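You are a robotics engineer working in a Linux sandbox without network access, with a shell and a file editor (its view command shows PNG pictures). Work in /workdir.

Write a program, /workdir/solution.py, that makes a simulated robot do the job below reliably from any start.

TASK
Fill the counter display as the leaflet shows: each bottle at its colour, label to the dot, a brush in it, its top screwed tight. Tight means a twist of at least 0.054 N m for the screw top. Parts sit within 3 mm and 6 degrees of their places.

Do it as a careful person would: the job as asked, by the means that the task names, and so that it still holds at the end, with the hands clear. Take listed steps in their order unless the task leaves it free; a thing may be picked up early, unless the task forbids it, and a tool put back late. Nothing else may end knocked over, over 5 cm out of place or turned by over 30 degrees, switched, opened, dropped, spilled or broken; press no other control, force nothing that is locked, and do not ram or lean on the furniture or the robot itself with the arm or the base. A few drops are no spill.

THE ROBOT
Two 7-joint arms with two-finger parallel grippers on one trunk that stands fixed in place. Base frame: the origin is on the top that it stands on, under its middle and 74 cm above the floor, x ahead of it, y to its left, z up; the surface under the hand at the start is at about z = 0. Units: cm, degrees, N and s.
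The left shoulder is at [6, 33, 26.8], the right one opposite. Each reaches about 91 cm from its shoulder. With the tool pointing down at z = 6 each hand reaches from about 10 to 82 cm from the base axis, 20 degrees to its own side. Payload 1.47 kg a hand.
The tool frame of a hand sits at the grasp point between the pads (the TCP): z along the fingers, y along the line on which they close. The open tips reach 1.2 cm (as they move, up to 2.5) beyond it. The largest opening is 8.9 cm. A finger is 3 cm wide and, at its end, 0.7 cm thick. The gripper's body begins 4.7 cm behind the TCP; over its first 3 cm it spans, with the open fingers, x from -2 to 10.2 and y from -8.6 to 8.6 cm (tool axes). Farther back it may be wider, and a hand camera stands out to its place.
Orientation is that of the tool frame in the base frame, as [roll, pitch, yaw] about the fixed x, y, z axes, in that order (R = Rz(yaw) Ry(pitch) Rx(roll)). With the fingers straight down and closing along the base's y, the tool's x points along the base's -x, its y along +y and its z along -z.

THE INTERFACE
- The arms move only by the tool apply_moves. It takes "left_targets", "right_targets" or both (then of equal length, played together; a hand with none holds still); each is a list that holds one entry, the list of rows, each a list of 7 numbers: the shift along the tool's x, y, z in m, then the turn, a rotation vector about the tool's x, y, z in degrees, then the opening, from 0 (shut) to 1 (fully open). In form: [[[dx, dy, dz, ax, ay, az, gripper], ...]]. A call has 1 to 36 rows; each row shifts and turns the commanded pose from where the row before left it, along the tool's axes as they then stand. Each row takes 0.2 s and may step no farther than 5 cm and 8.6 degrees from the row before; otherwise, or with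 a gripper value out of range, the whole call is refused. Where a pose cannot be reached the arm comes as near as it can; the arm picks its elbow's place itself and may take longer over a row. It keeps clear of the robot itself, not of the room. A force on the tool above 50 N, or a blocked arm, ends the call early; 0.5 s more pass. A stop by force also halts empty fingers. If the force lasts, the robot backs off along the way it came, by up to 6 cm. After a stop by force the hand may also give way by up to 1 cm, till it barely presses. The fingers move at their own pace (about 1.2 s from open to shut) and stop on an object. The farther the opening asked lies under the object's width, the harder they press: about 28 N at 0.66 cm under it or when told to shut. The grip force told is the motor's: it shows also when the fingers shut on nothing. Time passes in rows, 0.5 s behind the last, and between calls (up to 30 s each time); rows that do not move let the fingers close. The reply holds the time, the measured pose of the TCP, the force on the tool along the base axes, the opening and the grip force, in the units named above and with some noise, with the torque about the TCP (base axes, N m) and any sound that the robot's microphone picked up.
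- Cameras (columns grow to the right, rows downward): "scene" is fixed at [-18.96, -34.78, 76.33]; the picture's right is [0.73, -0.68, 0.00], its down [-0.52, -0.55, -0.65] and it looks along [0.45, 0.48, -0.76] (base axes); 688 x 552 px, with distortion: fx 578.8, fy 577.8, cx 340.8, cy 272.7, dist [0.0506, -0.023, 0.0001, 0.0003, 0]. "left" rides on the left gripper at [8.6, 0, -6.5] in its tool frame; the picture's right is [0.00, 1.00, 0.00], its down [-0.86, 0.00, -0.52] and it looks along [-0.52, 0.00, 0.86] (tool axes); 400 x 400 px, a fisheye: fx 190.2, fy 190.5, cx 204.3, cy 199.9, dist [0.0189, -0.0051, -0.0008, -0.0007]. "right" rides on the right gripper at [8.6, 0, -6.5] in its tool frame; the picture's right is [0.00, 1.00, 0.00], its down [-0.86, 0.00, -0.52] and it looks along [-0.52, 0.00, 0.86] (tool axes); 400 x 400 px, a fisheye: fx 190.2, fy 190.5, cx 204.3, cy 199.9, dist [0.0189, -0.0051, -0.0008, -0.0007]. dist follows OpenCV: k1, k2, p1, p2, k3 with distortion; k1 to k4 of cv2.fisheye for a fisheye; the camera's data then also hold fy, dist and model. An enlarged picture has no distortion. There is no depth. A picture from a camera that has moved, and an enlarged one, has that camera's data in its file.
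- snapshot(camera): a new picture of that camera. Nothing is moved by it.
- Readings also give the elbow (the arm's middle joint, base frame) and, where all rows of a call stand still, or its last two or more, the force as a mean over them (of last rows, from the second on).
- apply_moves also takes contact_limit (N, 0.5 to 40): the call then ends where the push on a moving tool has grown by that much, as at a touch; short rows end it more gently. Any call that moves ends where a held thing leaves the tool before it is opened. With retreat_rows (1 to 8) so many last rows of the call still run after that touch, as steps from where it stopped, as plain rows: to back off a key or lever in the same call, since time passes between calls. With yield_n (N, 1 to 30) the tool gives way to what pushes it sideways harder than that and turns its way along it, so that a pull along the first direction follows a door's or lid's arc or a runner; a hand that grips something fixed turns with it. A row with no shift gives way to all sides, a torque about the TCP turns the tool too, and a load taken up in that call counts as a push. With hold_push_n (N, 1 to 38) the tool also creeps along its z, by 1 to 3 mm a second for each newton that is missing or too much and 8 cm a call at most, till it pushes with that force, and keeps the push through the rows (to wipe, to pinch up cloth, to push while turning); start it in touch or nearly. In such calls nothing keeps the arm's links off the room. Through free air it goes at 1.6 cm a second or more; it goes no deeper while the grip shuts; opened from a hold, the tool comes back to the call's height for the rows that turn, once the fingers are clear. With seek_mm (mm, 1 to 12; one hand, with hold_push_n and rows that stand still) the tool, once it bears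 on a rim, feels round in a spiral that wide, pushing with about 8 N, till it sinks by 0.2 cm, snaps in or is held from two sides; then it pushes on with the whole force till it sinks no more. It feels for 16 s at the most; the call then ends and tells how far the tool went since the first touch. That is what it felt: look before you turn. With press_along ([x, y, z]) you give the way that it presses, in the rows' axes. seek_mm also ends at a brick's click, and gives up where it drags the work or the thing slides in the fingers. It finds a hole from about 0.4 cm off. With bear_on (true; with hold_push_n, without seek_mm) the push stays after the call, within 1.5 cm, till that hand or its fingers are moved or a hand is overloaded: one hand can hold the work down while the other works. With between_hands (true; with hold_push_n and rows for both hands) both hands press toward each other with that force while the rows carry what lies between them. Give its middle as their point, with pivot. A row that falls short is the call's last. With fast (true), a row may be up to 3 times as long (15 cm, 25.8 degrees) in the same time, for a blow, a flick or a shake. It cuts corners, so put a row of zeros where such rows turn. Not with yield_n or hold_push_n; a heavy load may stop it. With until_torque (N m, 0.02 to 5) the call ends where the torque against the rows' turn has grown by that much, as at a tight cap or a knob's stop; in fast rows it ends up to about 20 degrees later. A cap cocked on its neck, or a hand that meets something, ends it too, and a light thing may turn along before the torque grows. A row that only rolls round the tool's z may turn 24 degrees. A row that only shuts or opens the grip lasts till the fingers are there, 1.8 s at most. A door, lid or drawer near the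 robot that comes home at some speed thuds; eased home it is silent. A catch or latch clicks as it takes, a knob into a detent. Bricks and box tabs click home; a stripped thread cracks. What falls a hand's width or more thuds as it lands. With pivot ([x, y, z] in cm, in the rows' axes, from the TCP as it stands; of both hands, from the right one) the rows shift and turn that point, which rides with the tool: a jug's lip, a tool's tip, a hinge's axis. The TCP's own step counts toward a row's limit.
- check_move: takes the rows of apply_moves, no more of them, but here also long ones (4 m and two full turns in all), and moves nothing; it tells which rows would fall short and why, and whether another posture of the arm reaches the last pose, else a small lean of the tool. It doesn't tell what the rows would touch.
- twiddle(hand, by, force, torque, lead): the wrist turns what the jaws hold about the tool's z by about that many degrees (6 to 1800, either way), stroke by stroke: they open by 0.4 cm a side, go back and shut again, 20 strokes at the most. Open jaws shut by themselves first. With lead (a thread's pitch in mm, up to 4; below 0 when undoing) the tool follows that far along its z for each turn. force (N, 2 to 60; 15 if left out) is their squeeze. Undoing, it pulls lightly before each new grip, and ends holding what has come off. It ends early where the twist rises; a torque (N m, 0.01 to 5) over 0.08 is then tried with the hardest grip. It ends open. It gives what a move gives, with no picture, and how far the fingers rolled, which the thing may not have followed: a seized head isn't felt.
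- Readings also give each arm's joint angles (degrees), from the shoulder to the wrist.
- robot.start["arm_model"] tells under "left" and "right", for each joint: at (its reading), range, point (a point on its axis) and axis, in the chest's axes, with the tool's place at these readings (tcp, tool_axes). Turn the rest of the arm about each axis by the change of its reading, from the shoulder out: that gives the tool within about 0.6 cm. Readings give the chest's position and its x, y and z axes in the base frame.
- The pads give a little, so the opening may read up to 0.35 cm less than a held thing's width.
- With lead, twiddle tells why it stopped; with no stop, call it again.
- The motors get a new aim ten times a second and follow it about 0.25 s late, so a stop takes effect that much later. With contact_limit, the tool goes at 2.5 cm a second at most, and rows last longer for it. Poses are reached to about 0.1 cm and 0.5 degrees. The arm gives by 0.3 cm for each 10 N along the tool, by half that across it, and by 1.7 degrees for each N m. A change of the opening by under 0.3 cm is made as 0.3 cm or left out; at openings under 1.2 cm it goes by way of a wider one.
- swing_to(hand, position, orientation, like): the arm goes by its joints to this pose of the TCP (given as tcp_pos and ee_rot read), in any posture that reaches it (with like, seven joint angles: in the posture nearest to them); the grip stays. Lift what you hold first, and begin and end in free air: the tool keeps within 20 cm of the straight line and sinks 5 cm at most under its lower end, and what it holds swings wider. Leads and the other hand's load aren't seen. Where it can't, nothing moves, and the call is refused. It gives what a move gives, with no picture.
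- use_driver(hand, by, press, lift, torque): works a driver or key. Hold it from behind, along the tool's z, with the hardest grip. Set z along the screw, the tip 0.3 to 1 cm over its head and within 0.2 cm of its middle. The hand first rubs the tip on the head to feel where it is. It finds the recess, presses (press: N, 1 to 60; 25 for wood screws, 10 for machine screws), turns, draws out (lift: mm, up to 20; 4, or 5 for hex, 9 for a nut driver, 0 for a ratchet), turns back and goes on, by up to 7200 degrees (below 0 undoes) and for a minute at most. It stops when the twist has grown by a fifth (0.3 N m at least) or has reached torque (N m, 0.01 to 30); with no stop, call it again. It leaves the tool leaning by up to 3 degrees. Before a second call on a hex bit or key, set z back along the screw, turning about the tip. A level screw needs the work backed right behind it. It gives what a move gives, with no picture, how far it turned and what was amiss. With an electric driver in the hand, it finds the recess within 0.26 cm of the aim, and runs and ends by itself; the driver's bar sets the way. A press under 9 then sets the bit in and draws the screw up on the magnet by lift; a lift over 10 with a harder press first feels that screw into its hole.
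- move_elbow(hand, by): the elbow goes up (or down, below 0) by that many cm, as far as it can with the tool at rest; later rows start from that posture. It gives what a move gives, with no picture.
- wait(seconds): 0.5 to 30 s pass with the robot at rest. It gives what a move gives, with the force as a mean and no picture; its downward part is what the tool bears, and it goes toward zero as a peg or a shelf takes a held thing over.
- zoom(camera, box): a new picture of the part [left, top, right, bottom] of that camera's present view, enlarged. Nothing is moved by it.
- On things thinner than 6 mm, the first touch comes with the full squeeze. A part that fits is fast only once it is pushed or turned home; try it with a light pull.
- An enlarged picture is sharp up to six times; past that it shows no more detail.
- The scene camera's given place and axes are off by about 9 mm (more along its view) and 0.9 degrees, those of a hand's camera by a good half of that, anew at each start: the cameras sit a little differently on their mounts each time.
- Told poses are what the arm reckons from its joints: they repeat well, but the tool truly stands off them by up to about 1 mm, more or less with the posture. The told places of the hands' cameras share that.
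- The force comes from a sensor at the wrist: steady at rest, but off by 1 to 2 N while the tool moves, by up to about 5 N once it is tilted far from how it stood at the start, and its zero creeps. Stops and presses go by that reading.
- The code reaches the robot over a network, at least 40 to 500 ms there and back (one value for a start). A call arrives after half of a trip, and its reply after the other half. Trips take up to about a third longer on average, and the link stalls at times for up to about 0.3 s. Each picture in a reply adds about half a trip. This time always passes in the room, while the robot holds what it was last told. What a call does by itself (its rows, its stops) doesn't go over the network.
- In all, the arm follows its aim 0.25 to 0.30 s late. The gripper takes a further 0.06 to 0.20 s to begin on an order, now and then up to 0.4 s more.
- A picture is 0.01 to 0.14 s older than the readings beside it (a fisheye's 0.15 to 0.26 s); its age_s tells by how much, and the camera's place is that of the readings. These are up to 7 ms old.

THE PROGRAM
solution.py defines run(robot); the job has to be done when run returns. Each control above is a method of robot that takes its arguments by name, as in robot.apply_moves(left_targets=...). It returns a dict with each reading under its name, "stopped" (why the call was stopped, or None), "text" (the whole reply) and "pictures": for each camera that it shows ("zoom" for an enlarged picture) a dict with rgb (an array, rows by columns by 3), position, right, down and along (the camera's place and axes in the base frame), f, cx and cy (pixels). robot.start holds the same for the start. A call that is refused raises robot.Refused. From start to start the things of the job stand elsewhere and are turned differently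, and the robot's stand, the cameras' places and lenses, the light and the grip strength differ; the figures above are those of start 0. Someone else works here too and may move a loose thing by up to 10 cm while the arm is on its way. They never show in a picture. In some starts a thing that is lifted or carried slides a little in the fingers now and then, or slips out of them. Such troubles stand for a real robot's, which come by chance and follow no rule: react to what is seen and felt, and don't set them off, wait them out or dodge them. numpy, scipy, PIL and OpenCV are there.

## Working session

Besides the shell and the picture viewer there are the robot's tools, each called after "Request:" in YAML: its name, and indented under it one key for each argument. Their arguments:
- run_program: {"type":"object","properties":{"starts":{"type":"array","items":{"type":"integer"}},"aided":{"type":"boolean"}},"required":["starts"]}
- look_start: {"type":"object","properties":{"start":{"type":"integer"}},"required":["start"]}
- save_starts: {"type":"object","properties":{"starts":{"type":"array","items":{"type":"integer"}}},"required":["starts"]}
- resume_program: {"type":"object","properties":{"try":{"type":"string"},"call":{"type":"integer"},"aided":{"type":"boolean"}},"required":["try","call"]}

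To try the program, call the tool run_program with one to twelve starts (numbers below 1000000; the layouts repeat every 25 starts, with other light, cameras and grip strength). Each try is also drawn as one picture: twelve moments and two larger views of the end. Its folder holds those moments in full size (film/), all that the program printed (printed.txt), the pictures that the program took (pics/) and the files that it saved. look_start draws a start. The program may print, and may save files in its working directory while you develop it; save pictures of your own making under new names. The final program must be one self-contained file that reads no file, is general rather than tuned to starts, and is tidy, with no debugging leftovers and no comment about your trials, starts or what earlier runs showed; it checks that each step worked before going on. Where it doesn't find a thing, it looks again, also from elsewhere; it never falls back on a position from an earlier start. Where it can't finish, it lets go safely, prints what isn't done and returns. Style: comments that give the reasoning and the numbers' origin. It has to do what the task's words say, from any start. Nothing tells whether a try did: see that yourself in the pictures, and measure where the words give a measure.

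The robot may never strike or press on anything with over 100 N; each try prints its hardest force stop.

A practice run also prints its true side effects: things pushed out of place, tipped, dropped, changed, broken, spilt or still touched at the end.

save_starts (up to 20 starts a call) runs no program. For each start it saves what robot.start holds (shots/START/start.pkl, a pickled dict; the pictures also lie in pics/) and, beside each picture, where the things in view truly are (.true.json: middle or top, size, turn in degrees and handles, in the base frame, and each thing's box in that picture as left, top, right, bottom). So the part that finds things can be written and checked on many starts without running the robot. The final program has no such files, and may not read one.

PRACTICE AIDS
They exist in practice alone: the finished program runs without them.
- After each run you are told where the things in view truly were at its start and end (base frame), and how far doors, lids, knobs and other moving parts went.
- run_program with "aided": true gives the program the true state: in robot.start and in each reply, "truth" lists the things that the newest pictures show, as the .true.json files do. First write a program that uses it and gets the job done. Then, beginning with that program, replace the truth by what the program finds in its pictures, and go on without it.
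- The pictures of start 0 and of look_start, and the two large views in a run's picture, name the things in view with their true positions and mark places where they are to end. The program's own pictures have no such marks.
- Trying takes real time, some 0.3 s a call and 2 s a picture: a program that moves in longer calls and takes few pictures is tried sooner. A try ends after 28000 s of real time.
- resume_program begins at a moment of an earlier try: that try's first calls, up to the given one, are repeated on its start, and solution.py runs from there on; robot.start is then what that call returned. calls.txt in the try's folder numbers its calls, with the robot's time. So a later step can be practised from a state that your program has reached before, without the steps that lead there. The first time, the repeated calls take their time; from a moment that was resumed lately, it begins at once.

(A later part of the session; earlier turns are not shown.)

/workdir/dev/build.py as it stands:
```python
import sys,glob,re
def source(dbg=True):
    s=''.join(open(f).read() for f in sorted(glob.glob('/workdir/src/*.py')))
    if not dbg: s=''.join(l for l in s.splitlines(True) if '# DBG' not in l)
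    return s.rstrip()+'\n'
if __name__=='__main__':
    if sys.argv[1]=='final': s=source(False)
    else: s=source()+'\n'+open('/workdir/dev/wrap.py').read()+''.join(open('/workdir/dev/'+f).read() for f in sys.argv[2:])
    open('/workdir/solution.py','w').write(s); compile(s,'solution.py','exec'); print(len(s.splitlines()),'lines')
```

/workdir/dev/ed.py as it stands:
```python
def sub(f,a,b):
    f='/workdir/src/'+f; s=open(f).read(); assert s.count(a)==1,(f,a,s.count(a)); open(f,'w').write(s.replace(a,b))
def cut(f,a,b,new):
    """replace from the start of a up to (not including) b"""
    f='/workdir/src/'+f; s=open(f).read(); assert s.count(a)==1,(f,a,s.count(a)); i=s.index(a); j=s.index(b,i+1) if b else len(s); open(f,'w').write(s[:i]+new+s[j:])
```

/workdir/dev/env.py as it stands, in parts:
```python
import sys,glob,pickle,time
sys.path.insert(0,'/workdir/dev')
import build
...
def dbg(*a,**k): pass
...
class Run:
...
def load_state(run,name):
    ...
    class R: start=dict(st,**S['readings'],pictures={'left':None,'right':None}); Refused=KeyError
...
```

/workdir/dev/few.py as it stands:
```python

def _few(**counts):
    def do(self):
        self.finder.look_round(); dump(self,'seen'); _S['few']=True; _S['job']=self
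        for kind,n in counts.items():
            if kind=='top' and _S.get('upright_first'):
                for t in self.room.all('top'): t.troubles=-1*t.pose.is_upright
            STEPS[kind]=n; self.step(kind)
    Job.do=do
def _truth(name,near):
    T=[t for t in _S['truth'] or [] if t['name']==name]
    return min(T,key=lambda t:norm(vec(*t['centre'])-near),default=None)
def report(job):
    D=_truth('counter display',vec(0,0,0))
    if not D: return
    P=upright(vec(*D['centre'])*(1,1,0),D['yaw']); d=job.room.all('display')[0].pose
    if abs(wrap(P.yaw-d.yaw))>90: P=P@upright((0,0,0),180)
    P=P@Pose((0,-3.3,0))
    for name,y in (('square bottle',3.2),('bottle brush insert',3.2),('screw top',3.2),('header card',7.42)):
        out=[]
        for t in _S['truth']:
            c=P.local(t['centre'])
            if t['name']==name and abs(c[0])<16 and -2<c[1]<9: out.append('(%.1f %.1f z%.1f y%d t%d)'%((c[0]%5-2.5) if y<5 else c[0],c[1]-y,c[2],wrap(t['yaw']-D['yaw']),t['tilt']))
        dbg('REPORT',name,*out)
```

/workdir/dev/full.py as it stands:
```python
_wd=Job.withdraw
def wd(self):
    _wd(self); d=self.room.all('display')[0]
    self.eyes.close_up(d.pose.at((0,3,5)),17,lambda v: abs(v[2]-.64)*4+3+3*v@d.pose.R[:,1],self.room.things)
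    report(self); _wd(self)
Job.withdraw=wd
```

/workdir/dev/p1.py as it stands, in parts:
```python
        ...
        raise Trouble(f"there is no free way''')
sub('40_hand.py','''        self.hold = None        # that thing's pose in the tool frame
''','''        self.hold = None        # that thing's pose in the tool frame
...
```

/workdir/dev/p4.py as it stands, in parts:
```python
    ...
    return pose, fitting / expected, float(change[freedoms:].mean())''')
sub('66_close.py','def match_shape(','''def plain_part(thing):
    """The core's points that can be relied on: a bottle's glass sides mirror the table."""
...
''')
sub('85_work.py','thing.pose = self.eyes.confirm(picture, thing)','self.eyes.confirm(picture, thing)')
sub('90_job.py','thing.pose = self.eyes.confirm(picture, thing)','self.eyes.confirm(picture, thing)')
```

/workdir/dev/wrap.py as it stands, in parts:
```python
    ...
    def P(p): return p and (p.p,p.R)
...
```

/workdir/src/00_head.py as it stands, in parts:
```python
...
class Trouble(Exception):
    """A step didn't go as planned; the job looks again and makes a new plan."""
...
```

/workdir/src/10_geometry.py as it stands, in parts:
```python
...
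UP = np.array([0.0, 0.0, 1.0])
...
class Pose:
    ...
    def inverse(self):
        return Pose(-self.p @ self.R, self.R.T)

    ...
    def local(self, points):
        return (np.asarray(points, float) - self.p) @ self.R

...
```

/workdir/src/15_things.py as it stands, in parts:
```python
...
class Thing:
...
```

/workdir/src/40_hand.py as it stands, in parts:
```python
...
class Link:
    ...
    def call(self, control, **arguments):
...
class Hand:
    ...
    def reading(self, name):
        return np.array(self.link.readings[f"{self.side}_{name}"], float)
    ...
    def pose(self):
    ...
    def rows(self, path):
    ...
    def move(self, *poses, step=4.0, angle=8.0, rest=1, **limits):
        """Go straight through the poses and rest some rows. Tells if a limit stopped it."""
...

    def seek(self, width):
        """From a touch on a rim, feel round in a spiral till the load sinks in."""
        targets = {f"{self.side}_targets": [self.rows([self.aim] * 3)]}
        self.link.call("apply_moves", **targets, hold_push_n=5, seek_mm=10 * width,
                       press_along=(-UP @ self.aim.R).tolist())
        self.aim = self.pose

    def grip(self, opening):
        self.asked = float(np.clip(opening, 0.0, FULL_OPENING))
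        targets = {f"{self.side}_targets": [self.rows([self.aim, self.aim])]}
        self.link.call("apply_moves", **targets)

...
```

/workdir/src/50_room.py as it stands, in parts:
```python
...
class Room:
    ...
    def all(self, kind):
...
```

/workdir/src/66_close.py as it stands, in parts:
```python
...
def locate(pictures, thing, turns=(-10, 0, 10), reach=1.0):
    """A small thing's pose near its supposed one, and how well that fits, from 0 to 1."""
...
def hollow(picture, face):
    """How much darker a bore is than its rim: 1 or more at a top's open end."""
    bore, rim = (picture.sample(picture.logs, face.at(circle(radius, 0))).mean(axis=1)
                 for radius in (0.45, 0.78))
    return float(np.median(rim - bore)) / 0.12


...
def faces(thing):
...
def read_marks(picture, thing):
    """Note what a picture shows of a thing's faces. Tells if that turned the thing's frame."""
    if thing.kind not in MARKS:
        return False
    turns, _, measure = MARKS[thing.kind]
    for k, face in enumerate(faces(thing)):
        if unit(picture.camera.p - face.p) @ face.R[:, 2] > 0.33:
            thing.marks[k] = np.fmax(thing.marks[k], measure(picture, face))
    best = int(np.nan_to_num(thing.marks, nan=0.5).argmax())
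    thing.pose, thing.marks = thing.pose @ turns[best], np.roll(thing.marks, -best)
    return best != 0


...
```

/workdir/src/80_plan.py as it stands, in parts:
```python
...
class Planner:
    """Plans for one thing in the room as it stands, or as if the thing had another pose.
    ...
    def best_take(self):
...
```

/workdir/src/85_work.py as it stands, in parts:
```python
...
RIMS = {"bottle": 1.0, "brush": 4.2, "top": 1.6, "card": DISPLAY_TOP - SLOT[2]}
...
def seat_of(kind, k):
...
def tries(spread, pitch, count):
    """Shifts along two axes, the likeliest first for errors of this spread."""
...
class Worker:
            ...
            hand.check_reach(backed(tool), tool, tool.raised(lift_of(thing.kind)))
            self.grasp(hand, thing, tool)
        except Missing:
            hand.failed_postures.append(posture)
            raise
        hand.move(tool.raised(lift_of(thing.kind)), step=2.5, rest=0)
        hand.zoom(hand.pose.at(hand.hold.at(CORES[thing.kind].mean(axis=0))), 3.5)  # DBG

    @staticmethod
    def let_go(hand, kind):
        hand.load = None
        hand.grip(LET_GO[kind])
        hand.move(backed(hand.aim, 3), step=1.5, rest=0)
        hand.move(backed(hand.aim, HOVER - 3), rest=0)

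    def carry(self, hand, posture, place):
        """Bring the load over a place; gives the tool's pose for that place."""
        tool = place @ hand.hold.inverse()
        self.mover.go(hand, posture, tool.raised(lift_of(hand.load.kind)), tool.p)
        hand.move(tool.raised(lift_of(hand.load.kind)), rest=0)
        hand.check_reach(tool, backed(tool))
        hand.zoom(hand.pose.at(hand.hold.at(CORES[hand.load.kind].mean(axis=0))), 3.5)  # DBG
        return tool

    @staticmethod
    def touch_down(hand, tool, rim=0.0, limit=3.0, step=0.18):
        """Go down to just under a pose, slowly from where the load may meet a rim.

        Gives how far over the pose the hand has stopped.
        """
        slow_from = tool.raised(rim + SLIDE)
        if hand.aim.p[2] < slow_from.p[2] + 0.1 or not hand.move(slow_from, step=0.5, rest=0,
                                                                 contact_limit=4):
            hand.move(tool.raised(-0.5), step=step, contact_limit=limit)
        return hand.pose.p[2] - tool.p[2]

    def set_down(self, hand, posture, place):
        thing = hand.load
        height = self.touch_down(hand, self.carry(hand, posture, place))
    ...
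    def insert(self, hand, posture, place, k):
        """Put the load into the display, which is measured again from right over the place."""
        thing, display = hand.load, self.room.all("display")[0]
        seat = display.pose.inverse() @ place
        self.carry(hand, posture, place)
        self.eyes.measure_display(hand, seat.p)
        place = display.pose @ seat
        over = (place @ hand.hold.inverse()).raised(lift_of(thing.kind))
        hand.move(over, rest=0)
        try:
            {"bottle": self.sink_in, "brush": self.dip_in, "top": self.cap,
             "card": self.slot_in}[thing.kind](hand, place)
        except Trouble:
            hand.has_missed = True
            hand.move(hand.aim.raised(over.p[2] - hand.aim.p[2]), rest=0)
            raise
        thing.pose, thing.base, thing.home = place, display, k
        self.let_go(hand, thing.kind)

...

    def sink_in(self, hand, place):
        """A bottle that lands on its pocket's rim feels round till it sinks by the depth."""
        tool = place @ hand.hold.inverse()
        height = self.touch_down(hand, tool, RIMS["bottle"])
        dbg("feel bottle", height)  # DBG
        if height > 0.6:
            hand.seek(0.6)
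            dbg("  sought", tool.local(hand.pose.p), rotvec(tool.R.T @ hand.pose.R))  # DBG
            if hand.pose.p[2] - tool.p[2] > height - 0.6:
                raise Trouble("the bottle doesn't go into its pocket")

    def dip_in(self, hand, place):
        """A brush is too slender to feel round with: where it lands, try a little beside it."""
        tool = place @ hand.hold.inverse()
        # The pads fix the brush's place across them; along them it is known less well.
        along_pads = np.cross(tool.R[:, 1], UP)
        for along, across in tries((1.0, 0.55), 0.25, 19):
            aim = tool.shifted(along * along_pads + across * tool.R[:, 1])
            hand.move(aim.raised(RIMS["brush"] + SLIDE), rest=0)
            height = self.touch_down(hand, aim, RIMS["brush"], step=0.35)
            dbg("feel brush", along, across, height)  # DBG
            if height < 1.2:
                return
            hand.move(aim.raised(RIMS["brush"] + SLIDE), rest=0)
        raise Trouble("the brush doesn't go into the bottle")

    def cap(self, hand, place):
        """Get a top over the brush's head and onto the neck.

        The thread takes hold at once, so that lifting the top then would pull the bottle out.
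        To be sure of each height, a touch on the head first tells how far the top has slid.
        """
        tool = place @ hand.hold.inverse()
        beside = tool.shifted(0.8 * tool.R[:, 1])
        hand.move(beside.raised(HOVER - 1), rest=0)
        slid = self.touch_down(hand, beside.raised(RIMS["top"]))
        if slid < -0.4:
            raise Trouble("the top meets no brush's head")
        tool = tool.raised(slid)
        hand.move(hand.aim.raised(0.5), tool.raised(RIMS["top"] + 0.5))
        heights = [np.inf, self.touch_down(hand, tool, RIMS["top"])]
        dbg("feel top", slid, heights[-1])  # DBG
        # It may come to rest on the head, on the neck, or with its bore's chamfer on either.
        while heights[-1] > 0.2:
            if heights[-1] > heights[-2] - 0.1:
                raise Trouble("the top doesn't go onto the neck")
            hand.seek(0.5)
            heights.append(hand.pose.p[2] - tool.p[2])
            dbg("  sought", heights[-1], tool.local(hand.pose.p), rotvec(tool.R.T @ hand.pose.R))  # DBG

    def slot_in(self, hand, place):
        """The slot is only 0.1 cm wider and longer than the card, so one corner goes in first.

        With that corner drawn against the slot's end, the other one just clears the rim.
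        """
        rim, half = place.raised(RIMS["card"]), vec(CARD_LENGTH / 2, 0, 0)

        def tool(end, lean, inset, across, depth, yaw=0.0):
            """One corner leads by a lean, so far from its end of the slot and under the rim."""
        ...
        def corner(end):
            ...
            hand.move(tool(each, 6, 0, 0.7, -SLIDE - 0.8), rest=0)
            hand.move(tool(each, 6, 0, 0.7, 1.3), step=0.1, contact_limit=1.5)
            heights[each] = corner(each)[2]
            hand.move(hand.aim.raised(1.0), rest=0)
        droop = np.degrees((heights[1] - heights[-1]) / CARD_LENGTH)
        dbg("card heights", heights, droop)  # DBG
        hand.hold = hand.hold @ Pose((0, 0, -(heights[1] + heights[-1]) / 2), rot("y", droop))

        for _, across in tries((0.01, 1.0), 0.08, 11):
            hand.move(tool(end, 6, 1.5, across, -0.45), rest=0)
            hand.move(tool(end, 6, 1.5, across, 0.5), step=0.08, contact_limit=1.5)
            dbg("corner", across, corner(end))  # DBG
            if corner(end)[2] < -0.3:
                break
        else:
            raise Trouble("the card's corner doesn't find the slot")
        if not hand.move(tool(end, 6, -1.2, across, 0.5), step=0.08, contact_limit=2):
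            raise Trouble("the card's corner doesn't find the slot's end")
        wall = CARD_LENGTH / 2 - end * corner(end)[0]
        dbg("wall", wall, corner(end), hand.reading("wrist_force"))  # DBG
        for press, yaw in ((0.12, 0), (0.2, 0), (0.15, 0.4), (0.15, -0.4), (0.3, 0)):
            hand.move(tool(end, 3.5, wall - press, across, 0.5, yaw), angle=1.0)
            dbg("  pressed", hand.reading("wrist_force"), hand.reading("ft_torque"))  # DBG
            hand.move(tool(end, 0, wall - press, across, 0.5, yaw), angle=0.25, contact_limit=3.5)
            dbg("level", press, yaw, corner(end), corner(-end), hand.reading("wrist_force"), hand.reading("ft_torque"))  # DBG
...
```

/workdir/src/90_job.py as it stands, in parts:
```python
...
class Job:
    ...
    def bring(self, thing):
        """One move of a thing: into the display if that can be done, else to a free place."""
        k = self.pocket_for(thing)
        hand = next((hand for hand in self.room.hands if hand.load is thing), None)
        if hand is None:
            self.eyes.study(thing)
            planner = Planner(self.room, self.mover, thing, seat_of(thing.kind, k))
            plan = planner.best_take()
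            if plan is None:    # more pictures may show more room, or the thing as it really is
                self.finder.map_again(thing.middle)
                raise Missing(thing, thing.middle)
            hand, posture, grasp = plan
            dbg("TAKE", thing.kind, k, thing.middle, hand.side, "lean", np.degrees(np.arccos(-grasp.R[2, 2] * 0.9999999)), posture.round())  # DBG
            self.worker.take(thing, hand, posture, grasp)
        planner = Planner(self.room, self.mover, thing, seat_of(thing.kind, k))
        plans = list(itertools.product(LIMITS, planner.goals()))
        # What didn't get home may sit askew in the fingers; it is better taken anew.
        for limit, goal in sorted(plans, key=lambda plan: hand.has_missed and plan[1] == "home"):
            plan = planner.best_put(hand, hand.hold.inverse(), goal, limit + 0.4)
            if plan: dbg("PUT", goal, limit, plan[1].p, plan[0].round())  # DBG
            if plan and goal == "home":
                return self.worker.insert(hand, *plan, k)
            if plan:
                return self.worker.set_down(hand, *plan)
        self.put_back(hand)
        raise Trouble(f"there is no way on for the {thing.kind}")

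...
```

View /workdir/view/a.png

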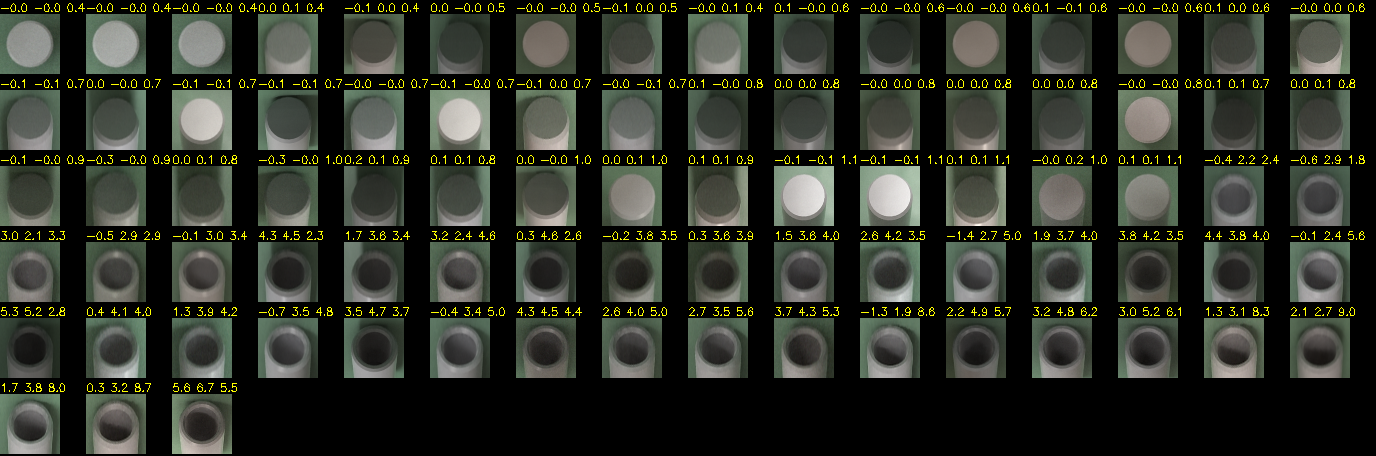

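```bash
cd /workdir/dev; cat > /tmp/e.py <<'E'
import sys; sys.path.insert(0,'/workdir/dev')
from ed import *
f='66_close.py'
sub(f,'return float(np.median(rim - bore)) / 0.12','return float(np.median(rim - bore)) / 0.22')
sub(f,'''    for k, face in enumerate(faces(thing)):
        if unit''','''    # A top's rim is so narrow that its place has to be taken from this very picture.
    seen = Thing("top", locate([picture], thing)[1]) if thing.kind == "top" else thing
    for k, face in enumerate(faces(seen)):
        if unit''')
f='40_hand.py'
cut(f,'    def seek(self, width):','    def grip(self','''    def press(self, force, **seek):
        """Push straight down for a moment; with seek_mm, feel round till the load sinks."""
        targets = {f"{self.side}_targets": [self.rows([self.aim] * 9)]}
        self.link.call("apply_moves", **targets, hold_push_n=force, **seek,
                       press_along=(-UP @ self.aim.R).tolist())
        self.aim = self.pose

''')
f='85_work.py'
cut(f,'    def sink_in(self','    def dip_in(self','''    @staticmethod
    def ease_in(hand, tool, drop):
        """Get a load off a rim on which it rests; tells if it has sunk by a drop.

        A push alone may do that, and a spiral after it would only drag the display.
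        """
        height = hand.pose.p[2]
        for force, seek in ((8, {}), (5, {"seek_mm": 5})):
            hand.press(force, **seek)
            dbg("  eased", seek, hand.pose.p[2] - tool.p[2], tool.local(hand.pose.p), hand.reading("wrist_force"))  # DBG
            if hand.pose.p[2] < height - drop:
                return True
        return False

    def sink_in(self, hand, place):
        """A bottle that lands on its pocket's rim feels round till it sinks by the depth."""
        tool = place @ hand.hold.inverse()
        height = self.touch_down(hand, tool, RIMS["bottle"])
        dbg("feel bottle", height)  # DBG
        if height > 0.6 and not self.ease_in(hand, tool, 0.55):
            raise Trouble("the bottle doesn't go into its pocket")

''')
cut(f,'        heights = [np.inf, self.touch_down','    def slot_in(','''        self.touch_down(hand, tool, RIMS["top"])
        dbg("feel top", slid, hand.pose.p[2] - tool.p[2])  # DBG
        # It may come to rest on the head, on the neck, or with its bore's chamfer on either.
        while hand.pose.p[2] > tool.p[2] + 0.2:
            if not self.ease_in(hand, tool, 0.25):
                raise Trouble("the top doesn't go onto the neck")

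''')
cut(f,'        for _, across in tries((0.01, 1.0), 0.08, 11):','        if not hand.move(tool(end, 6, -1.2','''        # The joints stick and slip by as much as the slot's play, so each dab goes where the
        # slot is likeliest after the places that the earlier ones have really met.
        places = np.arange(-0.6, 0.6, 0.01)
        odds = np.exp(-np.abs(places) / 0.15)
        for _ in range(40):
            across = places[ndimage.gaussian_filter1d(odds, 3).argmax()]
            hand.move(tool(end, 6, 1.5, across, -0.35), rest=0)
            hand.move(tool(end, 6, 1.5, across, 0.5), step=0.08, contact_limit=1.5)
            dbg("corner", across, corner(end))  # DBG
            if corner(end)[2] < -0.3:
                across = corner(end)[1]
                break
            odds[np.abs(places - corner(end)[1]) < 0.04] *= 0.2
            odds[np.abs(places - across) < 0.04] *= 0.8
            hand.move(tool(end, 6, 1.5, across, -0.35), rest=0)
        else:
            raise Trouble("the card's corner doesn't find the slot")
''')
f='90_job.py'
sub(f,'''                return self.worker.insert(hand, *plan, k)''','''                return self.worker.insert(hand, *plan, k)''')
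sub('85_work.py','        thing.pose, thing.base, thing.home = place, display, k\n','        thing.pose, thing.base, thing.home, thing.troubles = place, display, k, 0\n')
E
python3 /tmp/e.py; cat > /tmp/q.py <<'E'
import sys; sys.path.insert(0,'/workdir/dev')
from env import *
import env
job=load_state('/workdir/runs/027_start7','trouble_576')
for t in job.room.things: print(t.kind,t.middle,t.home,round(t.pose.R[2,2],1),t.marks)
for t in job.room.all('top'):
    if t.home is None:
        t0=time.time(); P=Planner(job.room,job.mover,t,seat_of('top',3)); r=P.best_take(); print(t.middle,r and (r[0].side,r[1]),time.time()-t0)
E
python3 /tmp/q.py
```

```text
display [19.17  8.25  1.1 ] None 1.0 [nan]
rack [ 21.66 -18.77   2.5 ] None 1.0 [nan]
brush [19.14  5.74  6.6 ] 3 1.0 [nan]
brush [18.7  20.74  6.6 ] 0 1.0 [nan]
brush [ 19.66 -18.77   5.5 ] None 1.0 [nan]
brush [ 23.66 -18.77   5.5 ] None 1.0 [nan]
brush [ 19.66 -22.27   5.5 ] None 1.0 [nan]
brush [ 23.66 -22.27   5.5 ] None 1.0 [nan]
rest [ 32.55 -12.17   0.9 ] None 1.0 [nan]
card [ 32.55 -12.17   6.1 ] None 1.0 [nan]
bottle [19.14  5.74  3.05] 3 1.0 [1.77  nan 0.5  0.32]
bottle [ 26.8  -33.08   1.85] None 1.0 [nan nan nan nan]
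top [29.72 30.91  0.95] None 0.0 [nan nan]
top [27.33 36.64  0.95] None 0.0 [nan nan]
top [36.65 35.34  0.95] None 0.0 [nan nan]
bottle [44.49 36.59  1.85] None 1.0 [nan nan nan nan]
top [17.07 31.03  0.95] None -0.0 [nan -0.]
bottle [18.7  20.74  3.05] 0 1.0 [2.31  nan 0.24  nan]
bottle [  5.15 -23.99   1.85] None 1.0 [nan nan nan nan]
top [18.7  20.74  7.2 ] 0 1.0 [  nan -0.01]
top [37.44 22.57  1.7 ] None 1.0 [  nan -0.04]
bottle [26.61 55.5   1.85] None 1.0 [nan nan nan nan]
[29.72 30.91  0.95] ('left', array([  4.97, -36.59,  -0.  , 172.3 ,  -0.  ,  44.29,   1.89])) 1.6790070533752441
[27.33 36.64  0.95] ('left', array([-30.65, -47.28,  27.46, 175.08,  25.58,  51.68, -64.7 ])) 0.72013258934021
[36.65 35.34  0.95] ('left', array([ -4.43, -18.48,   0.  , 159.82,   0.  ,  38.66, 139.36])) 1.560711145401001
[17.07 31.03  0.95] None 0.07137274742126465
[37.44 22.57  1.7 ] ('left', array([ 31.61, -11.42,  18.76, 159.08, -49.48,  47.66, -45.69])) 2.274771213531494
```

```bash
cd /workdir/dev; cat u5.py; ls ../runs | sed 's/_start.*//' | uniq -c | tr '\n' ' '; ls ../runs/*/state_seen* | sed 's/.*runs.//; s/.state.*//' | tr '\n' ' '
```

```text
from env import *
import env
LOG=[]
def dbg(*a):
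    if a[0]=='plan': LOG.append(a[1:])
env.dbg=dbg
for d,nm in (('022_start14','trouble_805'),('022_start0','seen'),('022_start9','seen'),('024_start3','seen'),('024_start7','seen'))[int(sys.argv[1]):int(sys.argv[2])]:
    job=load_state('/workdir/runs/'+d,nm); room=job.room
    for k,b in enumerate(room.all("bottle")): b.pose=room.all("display")[0].pose@Pose(seat_of("bottle",k))
    for kind in ("top",):
      for n,th in enumerate(room.all(kind)):
        th.marks[:]=2
        for flip in ([0,1] if th.kind=='top' and not th.pose.is_upright else [0]):
            if flip: th.pose=th.pose@MARKS['top'][0][1]
            t0=time.time(); pl=Planner(room,job.mover,th,seat_of(th.kind,n))
            try: plan=pl.best_take(); g,l=LOG[-1]; put=pl.best_put(plan[0],plan[2],g,l)
            except (Trouble,TypeError): plan=g=l=None
            print(d[-2:],kind[0],th.middle.round()[:2],int(th.pose.is_upright),g,l,plan and (plan[0].side[0],int(np.degrees(np.arccos(-plan[2].R[2,2]*.99999))),put[1].p.round()[:2].tolist()),'%.0fs'%(time.time()-t0),end=' | ',flush=True)
    print()
      1 002       1 004       1 005       1 006       1 007       1 008       1 009       1 010       1 011       1 012       1 013       1 014       1 015       1 016       3 017       6 018       8 019       4 020       2 021       4 022       3 023       4 024       3 025       4 026       4 027 022_start0 022_start14 022_start3 022_start9 024_start14 024_start3 024_start7 024_start9 025_start0 025_start2 025_start7 026_start14 026_start3 026_start7 026_start9 027_start0 027_start14 027_start3 027_start7 
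```

```bash
cd /workdir/dev; python3 build.py dev few.py full.py
```

```text
2578 lines
```

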